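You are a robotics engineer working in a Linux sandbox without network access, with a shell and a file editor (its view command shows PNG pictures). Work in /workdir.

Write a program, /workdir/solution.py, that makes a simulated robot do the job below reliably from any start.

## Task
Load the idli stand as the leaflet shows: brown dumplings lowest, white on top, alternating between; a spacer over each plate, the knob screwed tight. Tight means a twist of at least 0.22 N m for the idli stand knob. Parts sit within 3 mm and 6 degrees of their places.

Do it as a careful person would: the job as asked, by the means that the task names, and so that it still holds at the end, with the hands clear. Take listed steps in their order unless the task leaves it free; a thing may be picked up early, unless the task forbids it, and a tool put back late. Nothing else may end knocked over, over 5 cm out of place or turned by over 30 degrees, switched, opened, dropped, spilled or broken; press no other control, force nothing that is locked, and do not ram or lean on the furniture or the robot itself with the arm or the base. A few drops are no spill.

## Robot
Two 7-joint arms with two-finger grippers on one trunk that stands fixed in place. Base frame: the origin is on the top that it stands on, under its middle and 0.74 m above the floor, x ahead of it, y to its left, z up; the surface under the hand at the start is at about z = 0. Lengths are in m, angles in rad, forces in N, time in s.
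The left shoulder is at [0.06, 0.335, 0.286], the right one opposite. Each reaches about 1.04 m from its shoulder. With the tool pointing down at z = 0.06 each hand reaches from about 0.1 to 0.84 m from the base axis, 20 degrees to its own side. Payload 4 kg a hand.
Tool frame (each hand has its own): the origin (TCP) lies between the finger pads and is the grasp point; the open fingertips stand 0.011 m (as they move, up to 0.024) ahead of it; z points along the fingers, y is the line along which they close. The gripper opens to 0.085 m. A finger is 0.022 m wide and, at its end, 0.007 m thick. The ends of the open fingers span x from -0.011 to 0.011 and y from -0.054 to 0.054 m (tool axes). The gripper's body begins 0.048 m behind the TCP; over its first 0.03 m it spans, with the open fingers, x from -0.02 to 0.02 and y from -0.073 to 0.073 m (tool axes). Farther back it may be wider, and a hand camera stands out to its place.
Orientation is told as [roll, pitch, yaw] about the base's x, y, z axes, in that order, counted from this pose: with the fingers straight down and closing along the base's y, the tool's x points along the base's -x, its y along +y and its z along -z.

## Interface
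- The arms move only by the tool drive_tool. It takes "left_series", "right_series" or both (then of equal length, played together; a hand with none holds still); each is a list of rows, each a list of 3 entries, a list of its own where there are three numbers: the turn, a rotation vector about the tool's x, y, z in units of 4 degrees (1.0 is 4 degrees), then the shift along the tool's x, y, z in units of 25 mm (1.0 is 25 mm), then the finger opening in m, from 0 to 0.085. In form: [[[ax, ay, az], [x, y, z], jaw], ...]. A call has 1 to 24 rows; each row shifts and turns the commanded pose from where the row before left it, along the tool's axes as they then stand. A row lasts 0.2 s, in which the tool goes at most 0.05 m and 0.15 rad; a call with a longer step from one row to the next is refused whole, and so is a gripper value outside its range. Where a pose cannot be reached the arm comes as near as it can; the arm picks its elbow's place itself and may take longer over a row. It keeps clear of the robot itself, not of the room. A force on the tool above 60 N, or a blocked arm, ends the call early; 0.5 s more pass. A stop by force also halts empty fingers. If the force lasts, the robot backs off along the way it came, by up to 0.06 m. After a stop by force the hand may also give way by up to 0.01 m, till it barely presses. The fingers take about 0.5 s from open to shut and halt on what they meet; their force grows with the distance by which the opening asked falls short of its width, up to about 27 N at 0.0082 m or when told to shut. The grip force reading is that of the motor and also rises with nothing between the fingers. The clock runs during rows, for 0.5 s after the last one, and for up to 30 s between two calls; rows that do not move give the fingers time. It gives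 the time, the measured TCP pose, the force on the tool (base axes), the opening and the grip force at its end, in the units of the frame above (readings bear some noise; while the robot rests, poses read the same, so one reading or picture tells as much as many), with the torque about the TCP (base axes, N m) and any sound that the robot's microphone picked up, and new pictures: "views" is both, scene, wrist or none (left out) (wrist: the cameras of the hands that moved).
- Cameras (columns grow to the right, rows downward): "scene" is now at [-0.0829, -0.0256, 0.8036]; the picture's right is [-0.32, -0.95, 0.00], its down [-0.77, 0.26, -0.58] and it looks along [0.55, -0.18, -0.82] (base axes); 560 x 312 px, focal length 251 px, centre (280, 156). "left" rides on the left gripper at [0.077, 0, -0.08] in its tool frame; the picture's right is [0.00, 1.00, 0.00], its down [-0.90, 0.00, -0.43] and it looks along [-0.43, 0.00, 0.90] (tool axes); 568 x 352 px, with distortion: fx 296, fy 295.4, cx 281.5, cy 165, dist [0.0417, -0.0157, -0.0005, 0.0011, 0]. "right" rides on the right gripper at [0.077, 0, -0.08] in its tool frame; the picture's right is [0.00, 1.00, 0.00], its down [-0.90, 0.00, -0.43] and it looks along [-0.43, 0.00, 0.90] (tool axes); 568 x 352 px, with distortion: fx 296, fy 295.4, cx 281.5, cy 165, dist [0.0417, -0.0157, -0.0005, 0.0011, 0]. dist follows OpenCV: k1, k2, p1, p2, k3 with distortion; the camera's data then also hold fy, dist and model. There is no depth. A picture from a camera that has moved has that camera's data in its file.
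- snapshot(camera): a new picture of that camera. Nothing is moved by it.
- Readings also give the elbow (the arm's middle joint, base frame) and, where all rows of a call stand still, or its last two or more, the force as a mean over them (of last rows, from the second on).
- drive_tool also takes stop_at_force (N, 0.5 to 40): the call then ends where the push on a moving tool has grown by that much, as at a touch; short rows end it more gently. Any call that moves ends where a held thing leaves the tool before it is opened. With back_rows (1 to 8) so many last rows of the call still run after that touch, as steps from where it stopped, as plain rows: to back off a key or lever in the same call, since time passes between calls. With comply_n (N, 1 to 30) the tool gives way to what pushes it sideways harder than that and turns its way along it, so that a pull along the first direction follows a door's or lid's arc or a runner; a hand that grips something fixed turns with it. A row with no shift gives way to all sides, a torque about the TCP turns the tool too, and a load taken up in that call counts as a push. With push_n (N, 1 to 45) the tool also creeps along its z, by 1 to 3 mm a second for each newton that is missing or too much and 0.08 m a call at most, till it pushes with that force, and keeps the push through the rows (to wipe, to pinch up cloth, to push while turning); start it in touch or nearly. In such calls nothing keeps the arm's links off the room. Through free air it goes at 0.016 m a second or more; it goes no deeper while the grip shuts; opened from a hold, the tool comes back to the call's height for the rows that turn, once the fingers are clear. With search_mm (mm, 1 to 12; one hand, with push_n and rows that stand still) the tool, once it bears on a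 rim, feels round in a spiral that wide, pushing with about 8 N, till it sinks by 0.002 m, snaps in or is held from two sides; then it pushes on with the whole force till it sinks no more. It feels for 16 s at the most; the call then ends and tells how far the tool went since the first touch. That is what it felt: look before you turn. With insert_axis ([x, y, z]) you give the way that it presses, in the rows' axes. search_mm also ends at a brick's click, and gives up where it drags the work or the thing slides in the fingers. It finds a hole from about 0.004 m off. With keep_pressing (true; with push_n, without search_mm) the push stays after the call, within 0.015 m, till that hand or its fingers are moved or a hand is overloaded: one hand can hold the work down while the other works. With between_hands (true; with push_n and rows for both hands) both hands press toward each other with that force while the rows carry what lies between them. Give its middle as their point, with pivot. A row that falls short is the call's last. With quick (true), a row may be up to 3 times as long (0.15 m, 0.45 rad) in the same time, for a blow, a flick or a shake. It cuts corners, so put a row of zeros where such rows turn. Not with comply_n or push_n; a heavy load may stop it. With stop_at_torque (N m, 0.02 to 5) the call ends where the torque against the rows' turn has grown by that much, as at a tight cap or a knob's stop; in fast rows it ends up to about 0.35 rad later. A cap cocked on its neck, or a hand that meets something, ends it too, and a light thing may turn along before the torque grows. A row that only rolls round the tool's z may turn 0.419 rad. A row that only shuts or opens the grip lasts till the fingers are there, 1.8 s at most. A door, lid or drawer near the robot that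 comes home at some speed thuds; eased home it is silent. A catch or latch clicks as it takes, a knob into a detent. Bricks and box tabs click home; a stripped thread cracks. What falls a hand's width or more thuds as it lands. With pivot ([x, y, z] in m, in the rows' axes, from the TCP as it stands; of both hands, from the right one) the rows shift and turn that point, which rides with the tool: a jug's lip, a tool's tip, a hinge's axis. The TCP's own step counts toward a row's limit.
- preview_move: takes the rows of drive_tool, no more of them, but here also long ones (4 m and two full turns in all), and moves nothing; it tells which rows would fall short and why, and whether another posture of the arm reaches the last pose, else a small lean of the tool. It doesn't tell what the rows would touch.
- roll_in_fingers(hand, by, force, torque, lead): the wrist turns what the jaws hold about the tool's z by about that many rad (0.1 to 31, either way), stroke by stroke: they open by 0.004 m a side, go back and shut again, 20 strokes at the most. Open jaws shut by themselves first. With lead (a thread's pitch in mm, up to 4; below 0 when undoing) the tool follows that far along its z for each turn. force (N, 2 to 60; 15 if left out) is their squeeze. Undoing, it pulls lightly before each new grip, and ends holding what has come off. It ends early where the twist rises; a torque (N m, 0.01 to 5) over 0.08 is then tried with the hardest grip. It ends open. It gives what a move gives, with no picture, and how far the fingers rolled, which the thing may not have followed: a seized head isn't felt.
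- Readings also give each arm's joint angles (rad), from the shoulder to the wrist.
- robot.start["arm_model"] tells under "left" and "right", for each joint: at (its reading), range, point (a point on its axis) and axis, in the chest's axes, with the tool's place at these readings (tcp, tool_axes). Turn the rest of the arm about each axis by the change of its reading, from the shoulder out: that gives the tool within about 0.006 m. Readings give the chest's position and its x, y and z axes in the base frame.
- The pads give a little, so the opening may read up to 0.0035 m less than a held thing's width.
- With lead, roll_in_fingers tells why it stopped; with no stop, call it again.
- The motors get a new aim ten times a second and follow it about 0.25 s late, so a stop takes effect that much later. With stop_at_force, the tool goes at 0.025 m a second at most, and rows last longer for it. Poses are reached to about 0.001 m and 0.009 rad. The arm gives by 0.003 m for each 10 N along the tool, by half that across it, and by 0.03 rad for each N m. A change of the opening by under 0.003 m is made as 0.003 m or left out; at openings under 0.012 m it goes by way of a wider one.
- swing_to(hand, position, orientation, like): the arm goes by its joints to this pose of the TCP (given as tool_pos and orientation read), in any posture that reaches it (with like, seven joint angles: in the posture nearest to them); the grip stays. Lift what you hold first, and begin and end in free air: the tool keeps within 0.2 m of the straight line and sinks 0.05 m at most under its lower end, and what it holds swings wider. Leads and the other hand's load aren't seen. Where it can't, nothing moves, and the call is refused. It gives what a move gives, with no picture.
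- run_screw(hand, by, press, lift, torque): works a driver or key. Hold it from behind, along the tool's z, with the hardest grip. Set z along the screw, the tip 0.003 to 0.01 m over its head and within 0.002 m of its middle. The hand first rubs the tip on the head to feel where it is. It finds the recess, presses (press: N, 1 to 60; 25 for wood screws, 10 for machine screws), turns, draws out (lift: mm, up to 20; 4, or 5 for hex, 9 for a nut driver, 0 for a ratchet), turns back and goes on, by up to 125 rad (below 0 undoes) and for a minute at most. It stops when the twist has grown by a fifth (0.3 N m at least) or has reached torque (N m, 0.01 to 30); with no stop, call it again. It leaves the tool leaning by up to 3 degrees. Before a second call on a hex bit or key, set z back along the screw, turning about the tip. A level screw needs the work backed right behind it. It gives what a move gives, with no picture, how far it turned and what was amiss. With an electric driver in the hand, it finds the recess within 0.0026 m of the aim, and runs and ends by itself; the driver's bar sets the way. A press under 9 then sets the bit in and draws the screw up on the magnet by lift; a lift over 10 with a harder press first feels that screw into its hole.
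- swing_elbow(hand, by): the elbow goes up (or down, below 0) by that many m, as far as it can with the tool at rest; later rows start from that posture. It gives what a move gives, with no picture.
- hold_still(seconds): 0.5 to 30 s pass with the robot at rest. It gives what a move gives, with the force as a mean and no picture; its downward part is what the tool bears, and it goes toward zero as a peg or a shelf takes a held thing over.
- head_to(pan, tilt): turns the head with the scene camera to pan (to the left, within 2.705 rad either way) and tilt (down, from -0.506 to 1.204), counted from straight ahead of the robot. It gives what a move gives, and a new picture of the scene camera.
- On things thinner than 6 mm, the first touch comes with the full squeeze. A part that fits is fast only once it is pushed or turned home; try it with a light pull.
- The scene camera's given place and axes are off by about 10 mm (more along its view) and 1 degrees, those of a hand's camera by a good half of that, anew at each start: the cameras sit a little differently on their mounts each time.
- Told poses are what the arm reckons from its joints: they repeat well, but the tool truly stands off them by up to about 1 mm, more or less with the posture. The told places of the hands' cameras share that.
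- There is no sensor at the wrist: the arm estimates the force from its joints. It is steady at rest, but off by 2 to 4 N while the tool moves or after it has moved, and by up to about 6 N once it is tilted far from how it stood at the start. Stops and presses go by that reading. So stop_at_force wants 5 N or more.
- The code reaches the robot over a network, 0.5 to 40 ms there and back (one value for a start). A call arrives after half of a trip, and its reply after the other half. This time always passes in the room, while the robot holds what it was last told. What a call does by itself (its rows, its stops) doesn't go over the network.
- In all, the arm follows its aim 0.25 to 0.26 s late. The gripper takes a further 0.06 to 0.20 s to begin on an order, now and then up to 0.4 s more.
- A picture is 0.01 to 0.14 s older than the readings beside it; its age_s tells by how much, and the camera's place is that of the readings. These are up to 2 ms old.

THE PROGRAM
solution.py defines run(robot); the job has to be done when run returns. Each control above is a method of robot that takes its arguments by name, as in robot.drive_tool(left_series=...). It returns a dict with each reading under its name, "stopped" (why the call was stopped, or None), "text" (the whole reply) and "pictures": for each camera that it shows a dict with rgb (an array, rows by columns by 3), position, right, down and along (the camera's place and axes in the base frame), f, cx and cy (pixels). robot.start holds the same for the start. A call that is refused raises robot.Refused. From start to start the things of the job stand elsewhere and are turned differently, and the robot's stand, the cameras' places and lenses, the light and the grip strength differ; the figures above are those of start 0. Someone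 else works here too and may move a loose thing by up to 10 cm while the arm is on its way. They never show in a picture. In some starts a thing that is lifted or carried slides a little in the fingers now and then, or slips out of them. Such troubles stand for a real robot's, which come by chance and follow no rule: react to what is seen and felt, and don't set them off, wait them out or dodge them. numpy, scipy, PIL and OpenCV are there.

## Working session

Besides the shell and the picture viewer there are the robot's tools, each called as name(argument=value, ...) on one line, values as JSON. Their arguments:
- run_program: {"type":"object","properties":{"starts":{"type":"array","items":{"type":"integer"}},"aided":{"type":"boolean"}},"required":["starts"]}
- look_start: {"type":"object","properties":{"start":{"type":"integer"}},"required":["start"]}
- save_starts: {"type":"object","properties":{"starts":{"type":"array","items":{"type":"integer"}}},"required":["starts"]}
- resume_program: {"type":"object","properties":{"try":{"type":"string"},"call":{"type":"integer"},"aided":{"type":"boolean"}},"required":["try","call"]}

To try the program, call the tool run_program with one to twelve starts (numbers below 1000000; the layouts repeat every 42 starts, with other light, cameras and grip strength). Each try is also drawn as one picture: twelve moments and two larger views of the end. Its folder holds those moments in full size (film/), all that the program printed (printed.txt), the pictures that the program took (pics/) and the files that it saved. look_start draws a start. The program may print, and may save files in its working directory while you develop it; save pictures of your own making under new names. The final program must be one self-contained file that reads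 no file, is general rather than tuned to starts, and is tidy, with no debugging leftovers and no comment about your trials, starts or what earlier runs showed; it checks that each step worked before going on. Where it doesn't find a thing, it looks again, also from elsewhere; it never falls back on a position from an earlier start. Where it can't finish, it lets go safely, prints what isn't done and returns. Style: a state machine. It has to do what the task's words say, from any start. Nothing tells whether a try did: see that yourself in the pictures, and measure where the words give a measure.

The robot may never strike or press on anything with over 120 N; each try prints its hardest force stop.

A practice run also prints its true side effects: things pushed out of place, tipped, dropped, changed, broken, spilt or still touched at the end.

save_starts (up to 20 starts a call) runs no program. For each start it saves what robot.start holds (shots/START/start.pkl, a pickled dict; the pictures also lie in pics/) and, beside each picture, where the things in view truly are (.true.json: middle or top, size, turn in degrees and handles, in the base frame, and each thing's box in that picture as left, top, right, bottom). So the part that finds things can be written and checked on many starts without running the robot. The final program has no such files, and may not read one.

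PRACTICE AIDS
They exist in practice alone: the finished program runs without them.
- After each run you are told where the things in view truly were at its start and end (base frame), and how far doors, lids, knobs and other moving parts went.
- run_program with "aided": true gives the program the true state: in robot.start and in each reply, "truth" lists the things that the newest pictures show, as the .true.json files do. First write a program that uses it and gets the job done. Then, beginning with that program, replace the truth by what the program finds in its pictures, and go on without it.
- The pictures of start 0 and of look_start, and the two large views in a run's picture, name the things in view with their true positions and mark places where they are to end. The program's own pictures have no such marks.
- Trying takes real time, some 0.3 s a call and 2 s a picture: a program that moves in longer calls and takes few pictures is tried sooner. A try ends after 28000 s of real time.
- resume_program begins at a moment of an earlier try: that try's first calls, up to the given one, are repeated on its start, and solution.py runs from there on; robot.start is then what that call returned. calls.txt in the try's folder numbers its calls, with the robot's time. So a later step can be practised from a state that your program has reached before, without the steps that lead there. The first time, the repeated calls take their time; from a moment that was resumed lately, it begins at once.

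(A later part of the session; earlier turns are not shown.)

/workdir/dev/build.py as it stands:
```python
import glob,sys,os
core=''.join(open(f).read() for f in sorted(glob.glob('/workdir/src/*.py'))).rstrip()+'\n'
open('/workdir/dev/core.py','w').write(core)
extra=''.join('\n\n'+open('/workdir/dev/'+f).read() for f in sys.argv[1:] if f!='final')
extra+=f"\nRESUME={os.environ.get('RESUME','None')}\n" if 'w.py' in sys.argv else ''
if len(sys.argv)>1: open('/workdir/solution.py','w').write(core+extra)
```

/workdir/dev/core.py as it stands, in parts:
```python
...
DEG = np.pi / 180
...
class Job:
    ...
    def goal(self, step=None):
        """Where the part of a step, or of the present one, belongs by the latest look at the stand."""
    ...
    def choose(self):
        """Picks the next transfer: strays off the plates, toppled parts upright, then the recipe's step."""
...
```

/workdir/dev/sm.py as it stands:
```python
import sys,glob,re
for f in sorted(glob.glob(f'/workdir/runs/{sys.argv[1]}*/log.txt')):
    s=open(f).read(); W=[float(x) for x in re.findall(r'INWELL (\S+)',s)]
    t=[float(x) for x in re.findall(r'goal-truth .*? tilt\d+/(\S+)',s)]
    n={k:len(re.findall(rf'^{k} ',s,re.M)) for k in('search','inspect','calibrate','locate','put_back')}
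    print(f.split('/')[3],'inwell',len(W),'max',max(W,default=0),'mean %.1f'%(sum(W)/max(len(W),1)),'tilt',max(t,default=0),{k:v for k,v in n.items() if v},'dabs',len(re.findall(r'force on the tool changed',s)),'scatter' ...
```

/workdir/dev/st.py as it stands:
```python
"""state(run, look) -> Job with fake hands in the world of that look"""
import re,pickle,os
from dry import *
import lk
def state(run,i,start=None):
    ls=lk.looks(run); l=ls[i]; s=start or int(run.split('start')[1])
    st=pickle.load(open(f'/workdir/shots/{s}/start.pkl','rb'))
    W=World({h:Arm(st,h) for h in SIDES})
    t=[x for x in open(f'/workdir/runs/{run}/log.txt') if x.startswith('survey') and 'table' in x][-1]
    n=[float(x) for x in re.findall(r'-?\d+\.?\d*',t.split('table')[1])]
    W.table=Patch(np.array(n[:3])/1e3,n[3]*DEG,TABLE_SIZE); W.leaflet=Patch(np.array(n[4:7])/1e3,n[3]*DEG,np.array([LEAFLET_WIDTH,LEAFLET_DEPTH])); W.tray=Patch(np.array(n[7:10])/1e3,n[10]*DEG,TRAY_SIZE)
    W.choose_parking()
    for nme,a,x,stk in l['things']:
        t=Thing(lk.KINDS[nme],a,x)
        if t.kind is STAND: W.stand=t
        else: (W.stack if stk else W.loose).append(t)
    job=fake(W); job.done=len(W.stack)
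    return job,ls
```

```bash
cd /workdir/dev; grep -n "choose\|TROUBLE" ../runs/061_start94/log.txt | cut -c1-170 | head -12; cat > t3.py <<'EOF'
from st import *
for i in (22,26,30):
    job,ls=state('061_start94',i); W=job.world; print(i,ls[i]['state'],len(W.stack),W.stand.at)
    t=time.time()
    try:
        print(job.choose()); p=job.plan; print(p.part.kind.name,p.side,p.part.at,p.goal.at,p.cost,p.pick_lean/DEG,time.time()-t)
    except Trouble as e: print(e)
EOF
./py t3.py
```

```text
3:choose [18] looks 5-4 t45 r64 #0 stand right lean 47/47 cost 0.1 from [691.7  35.7   0. ] to [664.   47.2   0. ] -> CALIBRATE
6:choose [37] looks 13-12 t98 r112 #0 stand right lean 47/47 cost 0.2 from [691.7  35.7   0. ] to [664.   47.2   0. ] -> PICK
7:pick [37] looks 13-13 TROUBLE the way down to the stand has to be planned anew []
9:choose [42] looks 14-13 t108 r130 #0 plate right lean 47/47 cost 0.5 from [ 728.2 -159.4    0. ] to [772.3  -5.1  22. ] -> AIM
18:choose [66] looks 19-18 t145 r170 #1 spacer right lean 40/40 cost 1.8 from [573.7  79.5   0. ] to [772.7  -4.9  48. ] -> PICK
26:choose [83] looks 22-21 t174 r474 #2 white dumpling right lean 0/0 cost 1.4 from [ 368.9 -112.2    4. ] to [ 368.9 -112.2    4. ] -> PICK
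32:choose [102] looks 25-24 t230 r508 #2 white dumpling right lean 0/0 cost 1.4 from [ 369.2 -112.     4. ] to [ 368.5 -111.7    4. ] -> INSPECT
34:choose [110] looks 28-27 t247 r750 #2 white dumpling right lean 0/0 cost 1.5 from [ 368.5 -111.7    4. ] to [ 368.5 -111.7    4. ] -> PICK
39:choose [128] looks 31-30 t302 r780 #2 white dumpling right lean 0/0 cost 1.5 from [ 368.6 -111.8    4. ] to [ 367.9 -111.5    4. ] -> INSPECT
41:choose [136] looks 34-33 t321 r960 #2 white dumpling right lean 10/10 cost 1.5 from [301.8 -43.8   4. ] to [301.8 -43.8   4. ] -> PICK
46:choose [156] looks 37-36 t377 r989 #2 white dumpling right lean 10/10 cost 1.5 from [301.2 -43.9   4. ] to [301.8 -43.    4. ] -> INSPECT
48:choose [164] looks 40-39 t392 r1001 #2 white dumpling right lean 10/10 cost 1.5 from [301.2 -43.9   4. ] to [301.8 -43.    4. ] -> SEARCH
34 6 mean [1.0, -0.3, 1.0, -0.21, -0.25] sd [0.0, 0.65, 0.0, 0.62, 0.57] minsup [1.0, 1.0]
39 1 mean [1.0, -3.13, 1.0, -2.99, -2.92] sd [0.0, 0.0, 0.0, 0.0, 0.0] minsup [1.0, 1.0]
40 85 mean [1.0, 0.1, 1.0, 0.1, 0.07] sd [0.01, 0.68, 0.01, 0.67, 0.76] minsup [0.93, 0.93]
47 14 mean [0.95, 0.36, 1.0, 0.07, 0.27] sd [0.05, 0.83, 0.0, 0.86, 0.85] minsup [0.85, 1.0]
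54 6 mean [0.71, -0.17, 1.0, -0.14, 0.31] sd [0.35, 1.11, 0.0, 0.88, 0.85] minsup [0.0, 1.0]Traceback (most recent call last):
  File "/workdir/dev/t3.py", line 1, in <module>
    from st import *
  File "/workdir/dev/st.py", line 3, in <module>
    from dry import *
  File "/workdir/dev/dry.py", line 4, in <module>
    from lay import *
  File "/workdir/dev/lay.py", line 4, in <module>
    from t1 import scene
ImportError: cannot import name 'scene' from 't1' (/workdir/dev/t1.py)
```

```bash
cd /workdir/dev; timeout 560 ./py dry.py 2>&1 | cut -c1-170
```

```text
34 6 mean [1.0, -0.3, 1.0, -0.21, -0.25] sd [0.0, 0.65, 0.0, 0.62, 0.57] minsup [1.0, 1.0]
39 1 mean [1.0, -3.13, 1.0, -2.99, -2.92] sd [0.0, 0.0, 0.0, 0.0, 0.0] minsup [1.0, 1.0]
40 85 mean [1.0, 0.1, 1.0, 0.1, 0.07] sd [0.01, 0.68, 0.01, 0.67, 0.76] minsup [0.93, 0.93]
47 14 mean [0.95, 0.36, 1.0, 0.07, 0.27] sd [0.05, 0.83, 0.0, 0.86, 0.85] minsup [0.85, 1.0]
54 6 mean [0.71, -0.17, 1.0, -0.14, 0.31] sd [0.35, 1.11, 0.0, 0.88, 0.85] minsup [0.0, 1.0]
Traceback (most recent call last):
  File "/workdir/dev/dry.py", line 4, in <module>
    from lay import *
  File "/workdir/dev/lay.py", line 4, in <module>
    from t1 import scene
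ImportError: cannot import name 'scene' from 't1' (/workdir/dev/t1.py)
```

```bash
cd /workdir/dev; cat lay.py | head -30; ls /tmp/lay*.pkl | wc -l; ls /workdir/shots | tr '\n' ' '; sed -i 's/^from t1 import scene$//' lay.py; ./py t3.py
```

```text
import json,pickle,numpy as np
from core import *
from p1 import KINDS,from_truth
from t1 import scene
def layout(s):
    th={}
    for c in ('scene','left','right'):
        for t in json.load(open(f'/workdir/shots/{s}/pics/000_{c}.true.json'))['things']:
            if t['name'] in KINDS: th[(t['name'],tuple(t['centre']))]=t
    return [from_truth(t) for t in th.values()]
def world(s):
    st,v=scene(s)
    W=World({h:Arm(st,h) for h in SIDES})
    T=find_table([v]); W.table,W.leaflet=find_leaflet([v],T)
    if s==23:
        W.table=Patch(T.centre,np.pi,T.size); W.leaflet=Patch(W.table.world([0.05,0.322,0]),np.pi,W.leaflet.size)
    g=level_grid((0.3,0),0.8,0.005,0.004)
    W.tray=best_patch(vote([v],leafiness,g)+0.5,g,TRAY_SIZE-0.02,np.arange(0,180,2)*DEG)[1]; W.tray.size=TRAY_SIZE
    L=layout(s); W.stand=[t for t in L if t.kind is STAND][0]; W.loose=[t for t in L if t.kind is not STAND]
    W.choose_parking()
    return st,W
if __name__=='__main__':
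    P=[]
    for s in range(30):
        st,W=world(s); S=W.stand.at
        P+=[W.table.local(t.at) for t in W.things()]
        print(s,'stand',S[:2],'tab',W.table.local(S)[:2].round(2),'hd %4.0f'%(W.table.heading/DEG),'sp',sorted(round(gap(t.at,S),3) for t in W.loose if t.kind is SPACER),'pl',round(min(gap(t.at,S) for t in W.loose if t.kind is PLATE),3),'tray',round(-W.tray.inset(S),3),'leaf',round(-W.leaflet.inset(S),3),'minleaf',round(min(-W.leaflet.inset(t.at)-t.kind.radius for t in W.things()),3),'hz',st['left_tool_pos'][2],st['right_tool_pos'][2])
    P=np.array(P); print(P.min(0),P.max(0))
30
0 1 10 11 12 13 14 15 16 17 18 19 2 20 21 22 23 24 25 26 27 28 29 3 4 46 5 50 53 6 64 67 69 7 8 9 Traceback (most recent call last):
  File "/workdir/dev/t3.py", line 3, in <module>
    job,ls=state('061_start94',i); W=job.world; print(i,ls[i]['state'],len(W.stack),W.stand.at)
           ~~~~~^^^^^^^^^^^^^^^^^
  File "/workdir/dev/st.py", line 7, in state
    st=pickle.load(open(f'/workdir/shots/{s}/start.pkl','rb'))
                   ~~~~^^^^^^^^^^^^^^^^^^^^^^^^^^^^^^^^^^^^^^
FileNotFoundError: [Errno 2] No such file or directory: '/workdir/shots/94/start.pkl'
```

```bash
cd /workdir/dev; sed -i "s/state('061_start94',i)/state('061_start94',i,10)/; s/for i in (22,26,30)/for i in (14,19,22)/" t3.py; ./py t3.py; timeout 500 ./py dry.py 2>&1 | cut -c1-170
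```

```text
14 aim 0 [ 0.8 -0.   0. ]
State.PICK
stand right [ 0.8 -0.   0. ] [0.7 0.1 0. ] 0.35004369409149 47.0 1.9693810939788818
19 pick 1 [ 0.8 -0.   0. ]
State.PICK
stand right [ 0.8 -0.   0. ] [0.7 0.1 0. ] 0.350061792648499 47.0 2.6401419639587402
22 pick 2 [ 0.8 -0.   0. ]
State.PICK
stand right [ 0.8 -0.   0. ] [0.7 0.1 0. ] 0.35008112592679114 47.0 2.5667173862457275
1 OK  22s worst 4.2 sw 60 rrrrrrrrrrrrllrrrrl [0.226 0.198] ['knob']
0 OK  23s worst 3.7 sw 65 rrrrrrrrllllrrrrllll [ 0.545 -0.067] stage#18:knob ['knob']
2 OK  24s worst 3.9 sw 60 rrrrrrrrrrrrlllllll [0.357 0.129] ['knob']
3 OK  28s worst 5.1 sw 67 rrrrrrrrrrrrllllrrll [0.271 0.196] stage#18:knob ['spacer', 'spacer', 'spacer', 'knob']
5 OK  17s worst 5.2 sw 66 rrrlllllrrrrrrrrrrr [ 0.345 -0.219] ['knob']
4 OK  23s worst 4.0 sw 63 rrrlllllllllrrrrllll [0.51  0.181] stage#18:knob ['knob']
7 OK  24s worst 4.6 sw 65 rrrrrrrrrrrrlrrrrrl [0.357 0.189] ['knob']
6 OK  32s worst 4.4 sw 64 rrrrrrrrrrrrllllllll [0.311 0.17 ] stage#18:knob ['spacer', 'spacer', 'knob']
8 OK  25s worst 4.4 sw 57 rrrrrrrrrrrrlllllll [0.308 0.186] ['spacer', 'spacer', 'knob']
9 OK  35s worst 5.1 sw 68 rrrrrrrrrrrrllllllrr [0.332 0.128] stage#18:knob ['knob']
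10 OK  25s worst 4.9 sw 73 rrrlllllllllrrrrllll [0.667 0.063] stand stage#18:knob ['knob']
11 OK  19s worst 6.7 sw 72 rlrrrrrlrrrrrrlrrrrr [ 0.309 -0.259] stage#10:brown ['spacer', 'spacer', 'knob']
12 OK  17s worst 5.1 sw 69 rrrrrrrlrrrrrrrrrrr [ 0.315 -0.267] ['knob']
13 OK  23s worst 4.3 sw 64 rrrrrrrrrrrrlrrrrrl [0.328 0.146] ['knob']
14 OK  23s worst 3.8 sw 58 rrrlrrrrrrrrlrrrrrr [0.353 0.234] ['knob']
15 OK  23s worst 4.2 sw 60 rrrrrrrrrrrrlllllll [0.351 0.132] ['knob']
16 OK  22s worst 3.9 sw 62 rrrrrrrrllllrrrrllll [ 0.537 -0.035] stage#18:knob ['knob']
17 OK  21s worst 4.3 sw 62 rrrrrrrrrrrrrrrrrrrr [ 0.357 -0.162] stage#0:space ['knob']
18 OK  23s worst 3.9 sw 64 rrrrrrrlllllllllllr [0.333 0.131] ['knob']
20 OK  22s worst 4.4 sw 70 rrrrrlllllllllllllrr [0.326 0.129] stage#18:knob ['spacer', 'knob']
19 OK  29s worst 4.4 sw 66 rrrrrrrrrrrrllrrrrll [0.267 0.178] stage#18:knob ['spacer', 'knob']
22 OK  23s worst 4.2 sw 66 rrrrrlllllllrrrrrlll [0.441 0.159] stage#18:knob ['knob']
21 OK  25s worst 3.8 sw 60 rrrrrrrrrrllllllllrr [0.427 0.143] stage#18:knob ['knob']
23 OK  23s worst 3.9 sw 64 rrrrrllrllllrrlllll [ 0.548 -0.04 ] ['knob']
24 OK  23s worst 4.5 sw 69 rrrrrllrrrrrlrrrrrlr [0.4   0.243] stage#18:knob ['knob']
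25 OK  25s worst 4.2 sw 61 rrrrrrrrrrrrllllllrr [0.358 0.119] stage#18:knob ['spacer', 'knob']
26 OK  24s worst 4.4 sw 68 rrrrrrrrrrrrrrrrllll [ 0.538 -0.128] stage#18:knob ['knob']
27 OK  23s worst 4.2 sw 62 rrrrrrrrllllllllllr [ 0.413 -0.044] ['knob']
28 OK  24s worst 4.0 sw 57 rrrrrrrrlllllllllll [0.335 0.148] ['knob']
29 OK  24s worst 3.9 sw 60 rrrrrrrrrlllllllllll [ 0.539 -0.101] stage#0:space ['spacer', 'knob']
```

```bash
cd /workdir/dev; ./py build.py w.py; tail -2 ../solution.py
```

```text
RESUME=None
```

run_program(starts=[96,97,98,99,100,101,102,103,104,105,106,107], aided=true)

```text
start 96: the program ran to its end; ended at 1152 s after 668 calls; force stops 0; side effects: none; picture: runs/064_start96/film.png
truly, at the start (base frame, m): idli stand foot middle [0.315, -0.267, 0.081], turned -77.0 degrees; idli plate middle [0.248, -0.038, 0.013], turned -100.0 degrees; brass spacer middle [0.422, -0.282, 0.009], turned -16.0 degrees; ragi dumpling middle [0.266, -0.463, 0.021], turned -71.0 degrees; ragi dumpling middle [0.353, -0.505, 0.021], turned -34.0 degrees; ragi dumpling middle [0.44, -0.547, 0.021], turned 3.0 degrees; ragi dumpling middle [0.333, -0.655, 0.021], turned 40.0 degrees; idli plate middle [0.48, -0.027, 0.013], turned -83.0 degrees; brass spacer middle [0.513, -0.334, 0.009], turned -45.0 degrees; ragi dumpling middle [0.395, -0.418, 0.021], turned 77.0 degrees; rice dumpling middle [0.289, -0.527, 0.021], turned 114.0 degrees; ragi dumpling middle [0.375, -0.569, 0.021], turned 151.0 degrees; rice dumpling middle [0.462, -0.611, 0.021], turned -172.0 degrees; idli plate middle [0.346, 0.199, 0.013], turned 165.0 degrees; brass spacer middle [0.172, -0.216, 0.009], turned -80.0 degrees; rice dumpling middle [0.331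, -0.44, 0.021], turned -135.0 degrees
truly, at the end (base frame, m): idli stand foot middle [0.316, -0.268, 0.081], turned -76.0 degrees; idli plate middle [0.316, -0.268, 0.035], turned -121.0 degrees; ragi dumpling middle [0.272, -0.279, 0.04], turned -42.0 degrees; ragi dumpling middle [0.327, -0.314, 0.04], turned 96.0 degrees; ragi dumpling middle [0.292, -0.308, 0.084], turned 93.0 degrees; idli plate middle [0.316, -0.268, 0.079], turned -76.0 degrees; brass spacer middle [0.316, -0.268, 0.145], turned -74.0 degrees; rice dumpling middle [0.304, -0.223, 0.128], turned -174.0 degrees; rice dumpling middle [0.327, -0.313, 0.128], turned -91.0 degrees; idli plate middle [0.316, -0.268, 0.123], turned 59.0 degrees; rice dumpling middle [0.271, -0.279, 0.128], turned -80.0 degrees; rice dumpling middle [0.36, -0.258, 0.128], turned 47.0 degrees; idli stand knob middle [0.316, -0.268, 0.169], turned -178.0 degrees
PICK: the plate slipped
PICK: the knob slipped
The idli stand is loaded and its knob is tight.
tilted []
done 19 troubles 2 real 925

start 97: the program ran to its end; ended at 1254 s after 729 calls; force stops 0; side effects: none; picture: runs/064_start97/film.png
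truly, at the start (base frame, m): idli stand foot middle [0.328, 0.146, 0.081], turned -94.0 degrees; idli plate middle [0.217, 0.34, 0.013], turned -101.0 degrees; brass spacer middle [0.427, 0.079, 0.009], turned -157.0 degrees; ragi dumpling middle [0.291, -0.035, 0.021], turned -89.0 degrees; ragi dumpling middle [0.36, -0.102, 0.021], turned -52.0 degrees; ragi dumpling middle [0.43, -0.169, 0.021], turned -15.0 degrees; ragi dumpling middle [0.295, -0.239, 0.021], turned 22.0 degrees; idli plate middle [0.432, 0.346, 0.013], turned -82.0 degrees; brass spacer middle [0.454, 0.129, 0.009], turned 84.0 degrees; ragi dumpling middle [0.427, -0.033, 0.021], turned 59.0 degrees; rice dumpling middle [0.292, -0.103, 0.021], turned 96.0 degrees; ragi dumpling middle [0.362, -0.17, 0.021], turned 133.0 degrees; rice dumpling middle [0.431, -0.237, 0.021], turned 170.0 degrees; idli plate middle [0.393, 0.602, 0.013], turned -22.0 degrees; brass spacer middle [0.208, 0.197, 0.009], turned -63.0 degrees; rice dumpling middle [0.359, -0.034, 0.021], turned -153.0 degrees
truly, at the end (base frame, m): idli stand foot middle [0.33, 0.144, 0.081], turned -90.0 degrees; idli plate middle [0.33, 0.144, 0.035], turned -87.0 degrees; ragi dumpling middle [0.331, 0.098, 0.084], turned -73.0 degrees; idli plate middle [0.329, 0.144, 0.079], turned -42.0 degrees; rice dumpling middle [0.295, 0.173, 0.128], turned 33.0 degrees; rice dumpling middle [0.36, 0.178, 0.128], turned 124.0 degrees; idli plate middle [0.329, 0.144, 0.123], turned -87.0 degrees; brass spacer middle [0.329, 0.144, 0.145], turned -97.0 degrees; rice dumpling middle [0.375, 0.146, 0.084], turned -91.0 degrees; rice dumpling middle [0.3, 0.109, 0.128], turned -83.0 degrees; rice dumpling middle [0.363, 0.113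, 0.128], turned 80.0 degrees; idli stand knob middle [0.33, 0.144, 0.169], turned -150.0 degrees
CHECK: brown dumpling of tier 1 has to be set right
CARRY: the brown dumpling does not sit in the fingers as it did
CHECK: brown dumpling of tier 1 is not seen in its place
CHECK: brown dumpling of tier 1 has to be set right
CARRY: the white dumpling does not sit in the fingers as it did
CHECK: white dumpling of tier 3 is not seen in its place
The idli stand is loaded and its knob is tight.
tilted []
done 19 troubles 6 real 957

start 98: the program ran to its end; ended at 1112 s after 636 calls; force stops 0; side effects: none; picture: runs/064_start98/film.png
truly, at the start (base frame, m): idli stand foot middle [0.353, 0.234, 0.081], turned -100.0 degrees; idli plate middle [0.236, 0.427, 0.013], turned -89.0 degrees; brass spacer middle [0.247, 0.234, 0.009], turned -145.0 degrees; ragi dumpling middle [0.321, 0.087, 0.021], turned -108.0 degrees; ragi dumpling middle [0.366, 0.002, 0.021], turned -71.0 degrees; ragi dumpling middle [0.41, -0.083, 0.021], turned -34.0 degrees; ragi dumpling middle [0.26, -0.107, 0.021], turned 3.0 degrees; idli plate middle [0.457, 0.416, 0.013], turned -89.0 degrees; brass spacer middle [0.159, 0.193, 0.009], turned -144.0 degrees; ragi dumpling middle [0.451, 0.046, 0.021], turned 40.0 degrees; rice dumpling middle [0.301, 0.023, 0.021], turned 77.0 degrees; ragi dumpling middle [0.345, -0.063, 0.021], turned 114.0 degrees; rice dumpling middle [0.39, -0.148, 0.021], turned 151.0 degrees; idli plate middle [0.251, 0.68, 0.013], turned 147.0 degrees; brass spacer middle [0.064, 0.096, 0.009], turned -118.0 degrees; rice dumpling middle [0.386, 0.067, 0.021], turned -172.0 degrees
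truly, at the end (base frame, m): idli stand foot middle [0.352, 0.233, 0.081], turned -102.0 degrees; idli plate middle [0.352, 0.233, 0.079], turned -58.0 degrees; ragi dumpling middle [0.342, 0.187, 0.084], turned 108.0 degrees; idli plate middle [0.352, 0.233, 0.035], turned -103.0 degrees; rice dumpling middle [0.397, 0.222, 0.084], turned 135.0 degrees; ragi dumpling middle [0.377, 0.193, 0.04], turned 62.0 degrees; idli plate middle [0.352, 0.233, 0.123], turned 78.0 degrees; rice dumpling middle [0.308, 0.242, 0.084], turned -156.0 degrees; rice dumpling middle [0.328, 0.27, 0.128], turned 171.0 degrees; rice dumpling middle [0.315, 0.206, 0.128], turned 167.0 degrees; rice dumpling middle [0.378, 0.194, 0.128], turned 16.0 degrees; idli stand knob middle [0.352, 0.233, 0.169], turned -21.0 degrees; dumpling tray middle [0.355, -0.03, 0.005], turned -108.0 degrees
The idli stand is loaded and its knob is tight.
tilted []
done 19 troubles 0 real 876

start 99: the program ran to its end; ended at 1037 s after 612 calls; force stops 0; side effects: none; picture: runs/064_start99/film.png
truly, at the start (base frame, m): idli stand foot middle [0.351, 0.132, 0.081], turned -103.0 degrees; idli plate middle [0.285, 0.325, 0.013], turned -90.0 degrees; brass spacer middle [0.134, -0.04, 0.009], turned 82.0 degrees; ragi dumpling middle [0.315, -0.053, 0.021], turned -89.0 degrees; ragi dumpling middle [0.384, -0.12, 0.021], turned -52.0 degrees; ragi dumpling middle [0.453, -0.187, 0.021], turned -15.0 degrees; ragi dumpling middle [0.318, -0.257, 0.021], turned 22.0 degrees; idli plate middle [0.47, 0.33, 0.013], turned -70.0 degrees; brass spacer middle [0.199, 0.064, 0.009], turned -152.0 degrees; ragi dumpling middle [0.451, -0.051, 0.021], turned 59.0 degrees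; rice dumpling middle [0.316, -0.121, 0.021], turned 96.0 degrees; ragi dumpling middle [0.385, -0.188, 0.021], turned 133.0 degrees; rice dumpling middle [0.454, -0.255, 0.021], turned 170.0 degrees; idli plate middle [0.298, 0.589, 0.013], turned 124.0 degrees; brass spacer middle [0.105, 0.21, 0.009], turned -63.0 degrees; rice dumpling middle [0.383, -0.052, 0.021], turned -153.0 degrees
truly, at the end (base frame, m): idli stand foot middle [0.353, 0.13, 0.081], turned -101.0 degrees; idli plate middle [0.353, 0.13, 0.035], turned -78.0 degrees; idli plate middle [0.353, 0.13, 0.079], turned -32.0 degrees; rice dumpling middle [0.315, 0.155, 0.128], turned 57.0 degrees; rice dumpling middle [0.378, 0.168, 0.128], turned 132.0 degrees; idli plate middle [0.353, 0.13, 0.123], turned -169.0 degrees; brass spacer middle [0.353, 0.13, 0.101], turned -91.0 degrees; rice dumpling middle [0.328, 0.092, 0.128], turned -144.0 degrees; rice dumpling middle [0.391, 0.105, 0.128], turned 76.0 degrees; idli stand knob middle [0.353, 0.13, 0.169], turned -16.0 degrees
CARRY: the right arm's swing was stopped (stopped (right hand): the held thing left the tool; the commanded pose is now the measured one)
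The idli stand is loaded and its knob is tight.
tilted []
done 19 troubles 1 real 816

start 100: the program ran to its end; ended at 1149 s after 707 calls; force stops 0; side effects: none; picture: runs/064_start100/film.png
truly, at the start (base frame, m): idli stand foot middle [0.537, -0.035, 0.081], turned -179.0 degrees; idli plate middle [0.721, 0.084, 0.013], turned 162.0 degrees; brass spacer middle [0.463, 0.127, 0.009], turned -72.0 degrees; ragi dumpling middle [0.349, -0.027, 0.021], turned -173.0 degrees; ragi dumpling middle [0.29, -0.102, 0.021], turned -136.0 degrees; ragi dumpling middle [0.231, -0.178, 0.021], turned -99.0 degrees; ragi dumpling middle [0.146, -0.052, 0.021], turned -62.0 degrees; idli plate middle [0.73, -0.17, 0.013], turned -160.0 degrees; brass spacer middle [0.455, 0.059, 0.009], turned 103.0 degrees; ragi dumpling middle [0.366, -0.161, 0.021], turned -25.0 degrees; rice dumpling middle [0.281, -0.035, 0.021], turned 12.0 degrees; ragi dumpling middle [0.222, -0.111, 0.021], turned 49.0 degrees; rice dumpling middle [0.163, -0.187, 0.021], turned 86.0 degrees; idli plate middle [0.97, -0.098, 0.013], turned -63.0 degrees; brass spacer middle [0.166, 0.084, 0.009], turned -89.0 degrees; rice dumpling middle [0.357, -0.094, 0.021], turned 123.0 degrees
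truly, at the end (base frame, m): idli stand foot middle [0.54, -0.037, 0.081], turned -177.0 degrees; idli plate middle [0.539, -0.037, 0.035], turned -156.0 degrees; brass spacer middle [0.54, -0.037, 0.101], turned -93.0 degrees; ragi dumpling middle [0.556, 0.006, 0.04], turned 161.0 degrees; idli plate middle [0.54, -0.037, 0.079], turned 159.0 degrees; brass spacer middle [0.539, -0.037, 0.057], turned 94.0 degrees; ragi dumpling middle [0.495, -0.02, 0.04], turned 36.0 degrees; rice dumpling middle [0.555, 0.006, 0.128], turned -59.0 degrees; idli plate middle [0.54, -0.037, 0.123], turned 24.0 degrees; rice dumpling middle [0.498, -0.055, 0.084], turned 131.0 degrees; rice dumpling middle [0.497, -0.019, 0.128], turned -118.0 degrees; rice dumpling middle [0.523, -0.08, 0.128], turned 179.0 degrees; idli stand knob middle [0.54, -0.037, 0.169], turned 107.0 degrees; leaflet middle [0.558, -0.365, 0.133], turned 180.0 degrees
CHECK: brown dumpling of tier 2 has to be set right
CARRY: the right arm's swing was stopped (stopped (right hand): the held thing left the tool; the commanded pose is now the measured one)
CHECK: white dumpling of tier 3 has to be set right
The idli stand is loaded and its knob is tight.
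tilted []
done 19 troubles 3 real 907

start 101: the program ran to its end; ended at 1137 s after 649 calls; force stops 0; side effects: none; picture: runs/064_start101/film.png
truly, at the start (base frame, m): idli stand foot middle [0.357, -0.162, 0.081], turned -91.0 degrees; idli plate middle [0.163, -0.03, 0.013], turned -86.0 degrees; brass spacer middle [0.532, -0.161, 0.009], turned 146.0 degrees; ragi dumpling middle [0.28, -0.369, 0.021], turned -76.0 degrees; ragi dumpling middle [0.362, -0.419, 0.021], turned -39.0 degrees; ragi dumpling middle [0.444, -0.469, 0.021], turned -2.0 degrees; ragi dumpling middle [0.328, -0.567, 0.021], turned 35.0 degrees; idli plate middle [0.448, 0.031, 0.013], turned -77.0 degrees; brass spacer middle [0.483, -0.209, 0.009], turned -101.0 degrees; ragi dumpling middle [0.412, -0.337, 0.021], turned 72.0 degrees; rice dumpling middle [0.296, -0.435, 0.021], turned 109.0 degrees; ragi dumpling middle [0.378, -0.485, 0.021], turned 146.0 degrees; rice dumpling middle [0.46, -0.535, 0.021], turned -177.0 degrees; idli plate middle [0.462, 0.267, 0.013], turned -159.0 degrees; brass spacer middle [0.464, -0.149, 0.009], turned -49.0 degrees; rice dumpling middle [0.346, -0.353, 0.021], turned -140.0 degrees
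truly, at the end (base frame, m): idli stand foot middle [0.358, -0.159, 0.081], turned -91.0 degrees; idli plate middle [0.358, -0.159, 0.079], turned -131.0 degrees; ragi dumpling middle [0.327, -0.193, 0.04], turned 30.0 degrees; ragi dumpling middle [0.392, -0.189, 0.04], turned 124.0 degrees; ragi dumpling middle [0.361, -0.204, 0.084], turned 125.0 degrees; idli plate middle [0.357, -0.159, 0.035], turned -86.0 degrees; rice dumpling middle [0.324, -0.128, 0.128], turned 91.0 degrees; ragi dumpling middle [0.355, -0.113, 0.084], turned -174.0 degrees; rice dumpling middle [0.393, -0.188, 0.128], turned -127.0 degrees; idli plate middle [0.358, -0.159, 0.123], turned 94.0 degrees; brass spacer middle [0.358, -0.159, 0.145], turned 175.0 degrees; rice dumpling middle [0.312, -0.162, 0.084], turned -104.0 degrees; rice dumpling middle [0.328, -0.192, 0.128], turned 14.0 degrees; rice dumpling middle [0.389, -0.124, 0.128], turned -3.0 degrees; idli stand knob middle [0.358, -0.159, 0.169], turned -10.0 degrees
CARRY: the left arm's swing was stopped (stopped (left hand): the held thing left the tool; the commanded pose is now the measured one)
The idli stand is loaded and its knob is tight.
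tilted [('spacer', [358.0, -159.0, 136.0], 180)]
done 19 troubles 1 real 905

start 102: the program ran to its end; ended at 1240 s after 680 calls; force stops 0; side effects: none; picture: runs/064_start102/film.png
truly, at the start (base frame, m): idli stand foot middle [0.333, 0.131, 0.081], turned -104.0 degrees; idli plate middle [0.258, 0.359, 0.013], turned -92.0 degrees; brass spacer middle [0.186, 0.126, 0.009], turned 49.0 degrees; ragi dumpling middle [0.265, -0.046, 0.021], turned -86.0 degrees; ragi dumpling middle [0.338, -0.109, 0.021], turned -49.0 degrees; ragi dumpling middle [0.411, -0.171, 0.021], turned -12.0 degrees; ragi dumpling middle [0.28, -0.249, 0.021], turned 25.0 degrees; idli plate middle [0.474, 0.353, 0.013], turned -70.0 degrees; brass spacer middle [0.447, 0.072, 0.009], turned 13.0 degrees; ragi dumpling middle [0.401, -0.036, 0.021], turned 62.0 degrees; rice dumpling middle [0.27, -0.114, 0.021], turned 99.0 degrees; ragi dumpling middle [0.343, -0.176, 0.021], turned 136.0 degrees; rice dumpling middle [0.415, -0.239, 0.021], turned 173.0 degrees; idli plate middle [0.261, 0.627, 0.013], turned 51.0 degrees; brass spacer middle [0.102, -0.145, 0.009], turned 13.0 degrees; rice dumpling middle [0.333, -0.041, 0.021], turned -150.0 degrees
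truly, at the end (base frame, m): idli stand foot middle [0.332, 0.131, 0.081], turned -102.0 degrees; idli plate middle [0.332, 0.13, 0.035], turned -152.0 degrees; ragi dumpling middle [0.319, 0.083, 0.041], turned 24.0 degrees; idli plate middle [0.332, 0.13, 0.079], turned -107.0 degrees; rice dumpling middle [0.288, 0.143, 0.128], turned 83.0 degrees; rice dumpling middle [0.376, 0.114, 0.128], turned -166.0 degrees; idli plate middle [0.332, 0.13, 0.123], turned 118.0 degrees; rice dumpling middle [0.319, 0.085, 0.128], turned -74.0 degrees; rice dumpling middle [0.347, 0.173, 0.128], turned -99.0 degrees; idli stand knob middle [0.332, 0.131, 0.169], turned -175.0 degrees
PICK: the way down to the brown dumpling has to be planned anew
SCREW: the knob did not catch the thread
SCREW: the knob did not catch the thread
SCREW: the knob did not catch the thread
The idli stand is loaded and its knob is tight.
tilted []
done 19 troubles 4 real 940

start 103: the program ran to its end; ended at 1096 s after 637 calls; force stops 0; side effects: none; picture: runs/064_start103/film.png
truly, at the start (base frame, m): idli stand foot middle [0.267, 0.178, 0.081], turned 88.0 degrees; idli plate middle [0.221, 0.4, 0.013], turned -101.0 degrees; ragi dumpling middle [0.243, -0.009, 0.021], turned -85.0 degrees; ragi dumpling middle [0.317, -0.071, 0.021], turned -48.0 degrees; ragi dumpling middle [0.39, -0.134, 0.021], turned -11.0 degrees; ragi dumpling middle [0.26, -0.212, 0.021], turned 26.0 degrees; idli plate middle [0.431, 0.38, 0.013], turned -88.0 degrees; brass spacer middle [0.103, 0.093, 0.009], turned -98.0 degrees; ragi dumpling middle [0.379, 0.002, 0.021], turned 63.0 degrees; rice dumpling middle [0.249, -0.077, 0.021], turned 100.0 degrees; ragi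 dumpling middle [0.322, -0.139, 0.021], turned 137.0 degrees; rice dumpling middle [0.395, -0.201, 0.021], turned 174.0 degrees; idli plate middle [0.356, 0.658, 0.013], turned 89.0 degrees; brass spacer middle [0.445, 0.133, 0.009], turned -34.0 degrees; rice dumpling middle [0.311, -0.004, 0.021], turned -149.0 degrees; rice dumpling middle [0.384, -0.066, 0.021], turned -112.0 degrees
truly, at the end (base frame, m): idli plate middle [0.269, 0.18, 0.035], turned -102.0 degrees; brass spacer middle [0.268, 0.18, 0.145], turned 103.0 degrees; ragi dumpling middle [0.26, 0.135, 0.084], turned -83.0 degrees; idli plate middle [0.269, 0.18, 0.079], turned -56.0 degrees; rice dumpling middle [0.242, 0.217, 0.128], turned 16.0 degrees; rice dumpling middle [0.306, 0.204, 0.128], turned 113.0 degrees; idli plate middle [0.268, 0.179, 0.123], turned 168.0 degrees; rice dumpling middle [0.23, 0.153, 0.128], turned 154.0 degrees; rice dumpling middle [0.293, 0.141, 0.128], turned 70.0 degrees; idli stand knob middle [0.269, 0.18, 0.169], turned 93.0 degrees
The idli stand is loaded and its knob is tight.
tilted []
done 19 troubles 0 real 888

start 104: the program ran to its end; ended at 1095 s after 651 calls; force stops 0; side effects: none; picture: runs/064_start104/film.png
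truly, at the start (base frame, m): idli stand foot middle [0.326, 0.129, 0.081], turned -51.0 degrees; idli plate middle [0.431, 0.321, 0.013], turned -133.0 degrees; brass spacer middle [0.37, 0.025, 0.009], turned 59.0 degrees; ragi dumpling middle [0.192, 0.015, 0.021], turned -125.0 degrees; ragi dumpling middle [0.209, -0.079, 0.021], turned -88.0 degrees; ragi dumpling middle [0.226, -0.174, 0.021], turned -51.0 degrees; ragi dumpling middle [0.076, -0.152, 0.021], turned -14.0 degrees; idli plate middle [0.554, 0.175, 0.013], turned -130.0 degrees; brass spacer middle [0.242, 0.24, 0.009], turned 72.0 degrees; ragi dumpling middle [0.304, -0.062, 0.021], turned 23.0 degrees; rice dumpling middle [0.154, -0.04, 0.021], turned 60.0 degrees; ragi dumpling middle [0.17, -0.135, 0.021], turned 97.0 degrees; rice dumpling middle [0.187, -0.23, 0.021], turned 134.0 degrees; idli plate middle [0.662, 0.404, 0.013], turned 54.0 degrees; brass spacer middle [0.143, 0.166, 0.009], turned 151.0 degrees; rice dumpling middle [0.248, -0.023, 0.021], turned 171.0 degrees
truly, at the end (base frame, m): idli stand foot middle [0.328, 0.126, 0.081], turned -47.0 degrees; idli plate middle [0.329, 0.126, 0.035], turned -90.0 degrees; ragi dumpling middle [0.296, 0.093, 0.041], turned -16.0 degrees; ragi dumpling middle [0.33, 0.081, 0.084], turned -141.0 degrees; idli plate middle [0.329, 0.126, 0.079], turned -45.0 degrees; rice dumpling middle [0.297, 0.159, 0.128], turned 77.0 degrees; ragi dumpling middle [0.362, 0.094, 0.041], turned 31.0 degrees; rice dumpling middle [0.362, 0.159, 0.128], turned 129.0 degrees; idli plate middle [0.329, 0.127, 0.123], turned 0.0 degrees; brass spacer middle [0.329, 0.127, 0.145], turned -135.0 degrees; rice dumpling middle [0.281, 0.127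, 0.084], turned -117.0 degrees; rice dumpling middle [0.297, 0.095, 0.128], turned -101.0 degrees; rice dumpling middle [0.361, 0.095, 0.128], turned -21.0 degrees; idli stand knob middle [0.328, 0.126, 0.169], turned 2.0 degrees
The idli stand is loaded and its knob is tight.
tilted []
done 19 troubles 0 real 907

start 105: the program ran to its end; ended at 1072 s after 609 calls; force stops 0; side effects: none; picture: runs/064_start105/film.png
truly, at the start (base frame, m): idli stand foot middle [0.427, 0.143, 0.081], turned 97.0 degrees; idli plate middle [0.239, 0.352, 0.013], turned 100.0 degrees; ragi dumpling middle [0.301, 0.002, 0.021], turned -86.0 degrees; ragi dumpling middle [0.374, -0.061, 0.021], turned -49.0 degrees; ragi dumpling middle [0.447, -0.123, 0.021], turned -12.0 degrees; ragi dumpling middle [0.317, -0.202, 0.021], turned 25.0 degrees; idli plate middle [0.448, 0.331, 0.013], turned -86.0 degrees; ragi dumpling middle [0.437, 0.012, 0.021], turned 62.0 degrees; rice dumpling middle [0.306, -0.066, 0.021], turned 99.0 degrees; ragi dumpling middle [0.38, -0.128, 0.021], turned 136.0 degrees; rice dumpling middle [0.453, -0.191, 0.021], turned 173.0 degrees; idli plate middle [0.442, 0.603, 0.013], turned -54.0 degrees; brass spacer middle [0.306, 0.165, 0.009], turned 13.0 degrees; rice dumpling middle [0.369, 0.007, 0.021], turned -150.0 degrees; rice dumpling middle [0.442, -0.055, 0.021], turned -113.0 degrees; rice dumpling middle [0.312, -0.134, 0.021], turned -76.0 degrees
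truly, at the end (base frame, m): idli plate middle [0.426, 0.144, 0.079], turned 22.0 degrees; idli plate middle [0.426, 0.144, 0.035], turned -113.0 degrees; rice dumpling middle [0.408, 0.186, 0.128], turned -167.0 degrees; rice dumpling middle [0.444, 0.102, 0.128], turned -163.0 degrees; idli plate middle [0.425, 0.144, 0.123], turned -112.0 degrees; rice dumpling middle [0.384, 0.125, 0.128], turned -42.0 degrees; idli stand knob middle [0.426, 0.144, 0.169], turned -143.0 degrees
PICK: the way down to the spacer has to be planned anew
PICK: the fingers did not shut on the plate
PICK: the way down to the plate has to be planned anew
The idli stand is loaded and its knob is tight.
tilted []
done 19 troubles 3 real 850

start 106: the program ran to its end; ended at 1037 s after 616 calls; force stops 0; side effects: none; picture: runs/064_start106/film.png
truly, at the start (base frame, m): idli stand foot middle [0.441, 0.159, 0.081], turned 78.0 degrees; idli plate middle [0.745, 0.066, 0.013], turned -178.0 degrees; brass spacer middle [0.515, -0.029, 0.009], turned 19.0 degrees; ragi dumpling middle [0.406, -0.028, 0.021], turned -173.0 degrees; ragi dumpling middle [0.348, -0.104, 0.021], turned -136.0 degrees; ragi dumpling middle [0.289, -0.18, 0.021], turned -99.0 degrees; ragi dumpling middle [0.204, -0.054, 0.021], turned -62.0 degrees; idli plate middle [0.684, -0.146, 0.013], turned -159.0 degrees; brass spacer middle [0.593, 0.126, 0.009], turned -103.0 degrees; ragi dumpling middle [0.424, -0.163, 0.021], turned -25.0 degrees; rice dumpling middle [0.339, -0.036, 0.021], turned 12.0 degrees; ragi dumpling middle [0.28, -0.113, 0.021], turned 49.0 degrees; rice dumpling middle [0.221, -0.189, 0.021], turned 86.0 degrees; idli plate middle [1.002,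 -0.066, 0.013], turned 168.0 degrees; brass spacer middle [0.219, 0.102, 0.009], turned -108.0 degrees; rice dumpling middle [0.415, -0.095, 0.021], turned 123.0 degrees
truly, at the end (base frame, m): idli stand foot middle [0.441, 0.16, 0.081], turned 80.0 degrees; idli plate middle [0.441, 0.161, 0.035], turned -118.0 degrees; brass spacer middle [0.44, 0.16, 0.101], turned 22.0 degrees; ragi dumpling middle [0.484, 0.173, 0.041], turned -163.0 degrees; idli plate middle [0.441, 0.16, 0.079], turned -73.0 degrees; brass spacer middle [0.441, 0.16, 0.057], turned -71.0 degrees; idli plate middle [0.44, 0.16, 0.123], turned -118.0 degrees; rice dumpling middle [0.396, 0.146, 0.128], turned -78.0 degrees; rice dumpling middle [0.427, 0.204, 0.128], turned -31.0 degrees; rice dumpling middle [0.455, 0.116, 0.128], turned 127.0 degrees; idli stand knob middle [0.441, 0.16, 0.169], turned 115.0 degrees; leaflet middle [0.547, -0.371, 0.133], turned 179.0 degrees; dumpling tray middle [0.314, -0.108, 0.005], turned -173.0 degrees
CARRY: the right arm's swing was stopped (stopped (right hand): the held thing left the tool; the commanded pose is now the measured one)
The idli stand is loaded and its knob is tight.
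tilted []
done 19 troubles 1 real 829

start 107: the program ran to its end; ended at 969 s after 558 calls; force stops 0; side effects: none; picture: runs/064_start107/film.png
truly, at the start (base frame, m): idli stand foot middle [0.548, -0.04, 0.081], turned 179.0 degrees; idli plate middle [0.711, 0.143, 0.013], turned 77.0 degrees; brass spacer middle [0.565, 0.108, 0.009], turned -116.0 degrees; ragi dumpling middle [0.353, -0.046, 0.021], turned -175.0 degrees; ragi dumpling middle [0.292, -0.12, 0.021], turned -138.0 degrees; ragi dumpling middle [0.23, -0.194, 0.021], turned -101.0 degrees; ragi dumpling middle [0.15, -0.065, 0.021], turned -64.0 degrees; idli plate middle [0.752, -0.1, 0.013], turned -162.0 degrees; brass spacer middle [0.43, 0.212, 0.009], turned 39.0 degrees; ragi dumpling middle [0.366, -0.181, 0.021], turned -27.0 degrees; rice dumpling middle [0.285, -0.052, 0.021], turned 10.0 degrees; ragi dumpling middle [0.224, -0.126, 0.021], turned 47.0 degrees; rice dumpling middle [0.163, -0.2, 0.021], turned 84.0 degrees; idli plate middle [0.982, -0.09, 0.013], turned 155.0 degrees; brass spacer middle [0.605, -0.188, 0.009], turned -172.0 degrees; rice dumpling middle [0.36, -0.114, 0.021], turned 121.0 degrees
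truly, at the end (base frame, m): idli stand foot middle [0.549, -0.04, 0.081], turned -179.0 degrees; idli plate middle [0.549, -0.039, 0.079], turned 54.0 degrees; brass spacer middle [0.549, -0.039, 0.057], turned -144.0 degrees; ragi dumpling middle [0.576, -0.001, 0.04], turned 138.0 degrees; idli plate middle [0.549, -0.039, 0.035], turned -170.0 degrees; brass spacer middle [0.549, -0.04, 0.145], turned -6.0 degrees; ragi dumpling middle [0.512, -0.013, 0.04], turned -144.0 degrees; rice dumpling middle [0.575, -0.003, 0.128], turned -64.0 degrees; idli plate middle [0.549, -0.04, 0.123], turned 100.0 degrees; brass spacer middle [0.549, -0.04, 0.101], turned 170.0 degrees; rice dumpling middle [0.504, -0.046, 0.084], turned 34.0 degrees; rice dumpling middle [0.511, -0.014, 0.128], turned -111.0 degrees; rice dumpling middle [0.523, -0.078, 0.128], turned -174.0 degrees; rice dumpling middle [0.586, -0.067, 0.128], turned -10.0 degrees; idli stand knob middle [0.549, -0.04, 0.169], turned -67.0 degrees; leaflet middle [0.538, -0.362, 0.133], turned 180.0 degrees
The idli stand is loaded and its knob is tight.
tilted []
done 19 troubles 0 real 778
```

```bash
cd /workdir/dev; ./py sm.py 064; grep -h " rev " ../runs/064*/log.txt | awk '{print $4, $(NF-2), $NF, $9}' | sort -k2 -n | tail -12; echo; grep -h "stroke.*True" ../runs/064*/log.txt | cut -c1-110
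```

```text
064_start100 inwell 9 max 2.1 mean 1.3 tilt 0.0 {'search': 3, 'inspect': 2, 'calibrate': 1} dabs 21 scatter ['0.35']
064_start101 inwell 11 max 1.8 mean 0.9 tilt 180.0 {'search': 4, 'inspect': 2, 'calibrate': 2} dabs 15 scatter ['0.31', '0.38']
064_start102 inwell 9 max 1.3 mean 0.9 tilt 0.0 {'search': 1, 'inspect': 1, 'calibrate': 2, 'put_back': 1} dabs 16 scatter ['0.30', '1.27']
064_start103 inwell 10 max 1.6 mean 1.0 tilt 0.0 {'search': 1, 'calibrate': 2} dabs 17 scatter ['0.30', '0.34']
064_start104 inwell 9 max 1.4 mean 1.0 tilt 0.0 {'search': 3, 'calibrate': 2} dabs 18 scatter ['0.53', '0.45']
064_start105 inwell 9 max 1.1 mean 0.9 tilt 0.0 {'search': 2, 'calibrate': 2} dabs 10 scatter ['0.28', '0.62']
064_start106 inwell 9 max 2.2 mean 1.0 tilt 0.0 {'search': 3, 'inspect': 1, 'calibrate': 1} dabs 15 scatter ['0.48']
064_start107 inwell 9 max 1.7 mean 0.8 tilt 0.0 {'search': 1, 'calibrate': 1} dabs 11 scatter ['0.38']
064_start96 inwell 11 max 1.7 mean 0.7 tilt 0.0 {'search': 3, 'inspect': 3, 'calibrate': 2} dabs 14 scatter ['0.46', '0.41']
064_start97 inwell 10 max 1.6 mean 1.1 tilt 0.0 {'search': 5, 'inspect': 3, 'calibrate': 2} dabs 9 scatter ['0.61', '0.38']
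064_start98 inwell 9 max 1.7 mean 1.0 tilt 0.0 {'search': 3, 'calibrate': 2} dabs 15 scatter ['0.41', '0.50']
064_start99 inwell 9 max 1.5 mean 1.0 tilt 0.0 {'search': 3, 'calibrate': 1} dabs 14 scatter ['0.70']
1.4 1.7 0 True
1.7 1.7 0 True
1.3 1.8 0 True
1.7 1.8 0 True
1.8 1.8 0 True
1.2 2.1 0 True
1.2 2.1 0 True
0.8 2.2 0 True
1.2 2.2 0 True
2.4 2.6 0 True
2.5 2.6 0 True
2.6 2.6 0 True

   stroke 0.25 of 4.65 step 0.30 True z 189.1 -> 189.0 F -15.4 -> -0.1 Tz -0.36 0.036 44.1
   stroke 0.01 of 1.80 step 0.09 True z 189.3 -> 189.2 F -15.0 -> -2.7 Tz -0.30 0.036 43.9
   stroke 1.51 of 4.53 step 0.30 True z 189.3 -> 188.8 F -16.6 -> -2.1 Tz -0.05 0.0357 38.6
   stroke 0.07 of 1.80 step 0.09 True z 188.7 -> 188.7 F -14.7 -> -0.0 Tz -0.15 0.0357 39.1
   stroke 3.18 of 4.60 step 0.30 True z 189.9 -> 188.4 F -15.5 -> -1.3 Tz -0.06 0.0356 27.6
   stroke 0.08 of 1.43 step 0.09 True z 188.8 -> 188.8 F -15.1 -> 0.2 Tz -0.09 0.0356 27.6
   stroke 1.10 of 4.60 step 0.30 True z 189.4 -> 189.0 F -15.8 -> 0.1 Tz 0.02 0.036 40.3
   stroke 0.01 of 1.80 step 0.09 True z 189.3 -> 189.3 F -14.3 -> 2.0 Tz 0.02 0.036 40.4
   stroke 0.15 of 4.62 step 0.30 True z 188.2 -> 183.7 F -15.0 -> 1.3 Tz -0.08 0.0356 21.6
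   stroke 0.11 of 1.80 step 0.09 True z 189.5 -> 187.8 F -15.7 -> 1.7 Tz -0.11 0.0356 21.9
   stroke 2.46 of 4.86 step 0.30 True z 188.8 -> 186.0 F -15.5 -> -0.2 Tz -0.09 0.0356 23.7
   stroke 0.06 of 1.80 step 0.09 True z 188.4 -> 187.5 F -15.0 -> -1.0 Tz -0.11 0.0356 24.2
   stroke 4.15 of 5.00 step 0.30 True z 189.1 -> 187.9 F -14.6 -> -3.4 Tz -0.12 0.0355 25.0
   stroke 0.04 of 1.80 step 0.09 True z 188.7 -> 188.5 F -14.5 -> -1.4 Tz -0.19 0.0355 24.4
   stroke 0.28 of 4.70 step 0.30 True z 188.6 -> 187.5 F -15.2 -> -0.1 Tz -0.26 0.0355 38.5
   stroke 0.01 of 1.80 step 0.09 True z 189.4 -> 189.3 F -15.1 -> -1.0 Tz -0.31 0.0355 38.4
   stroke 1.28 of 5.20 step 0.30 True z 189.0 -> 188.2 F -14.6 -> 0.4 Tz -0.07 0.0356 35.2
   stroke 0.01 of 1.80 step 0.09 True z 189.5 -> 189.1 F -14.6 -> -0.6 Tz 0.11 0.0356 35.7
   stroke 0.92 of 4.62 step 0.30 True z 189.1 -> 186.5 F -16.0 -> -1.4 Tz -0.09 0.0352 28.8
   stroke 0.05 of 1.80 step 0.09 True z 189.4 -> 188.5 F -15.8 -> 1.1 Tz -0.16 0.0355 29.0
   stroke 2.11 of 5.03 step 0.30 True z 189.7 -> 189.1 F -14.6 -> -0.3 Tz -0.34 0.036 30.6
   stroke 0.23 of 1.80 step 0.09 True z 188.5 -> 188.5 F -14.4 -> -0.8 Tz -0.35 0.0356 30.9
   stroke 0.33 of 4.60 step 0.30 True z 189.8 -> 189.8 F -14.5 -> -0.3 Tz -0.11 0.0356 37.6
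   stroke 0.01 of 1.80 step 0.09 True z 188.9 -> 189.1 F -16.0 -> -0.2 Tz 0.07 0.0356 37.5
```

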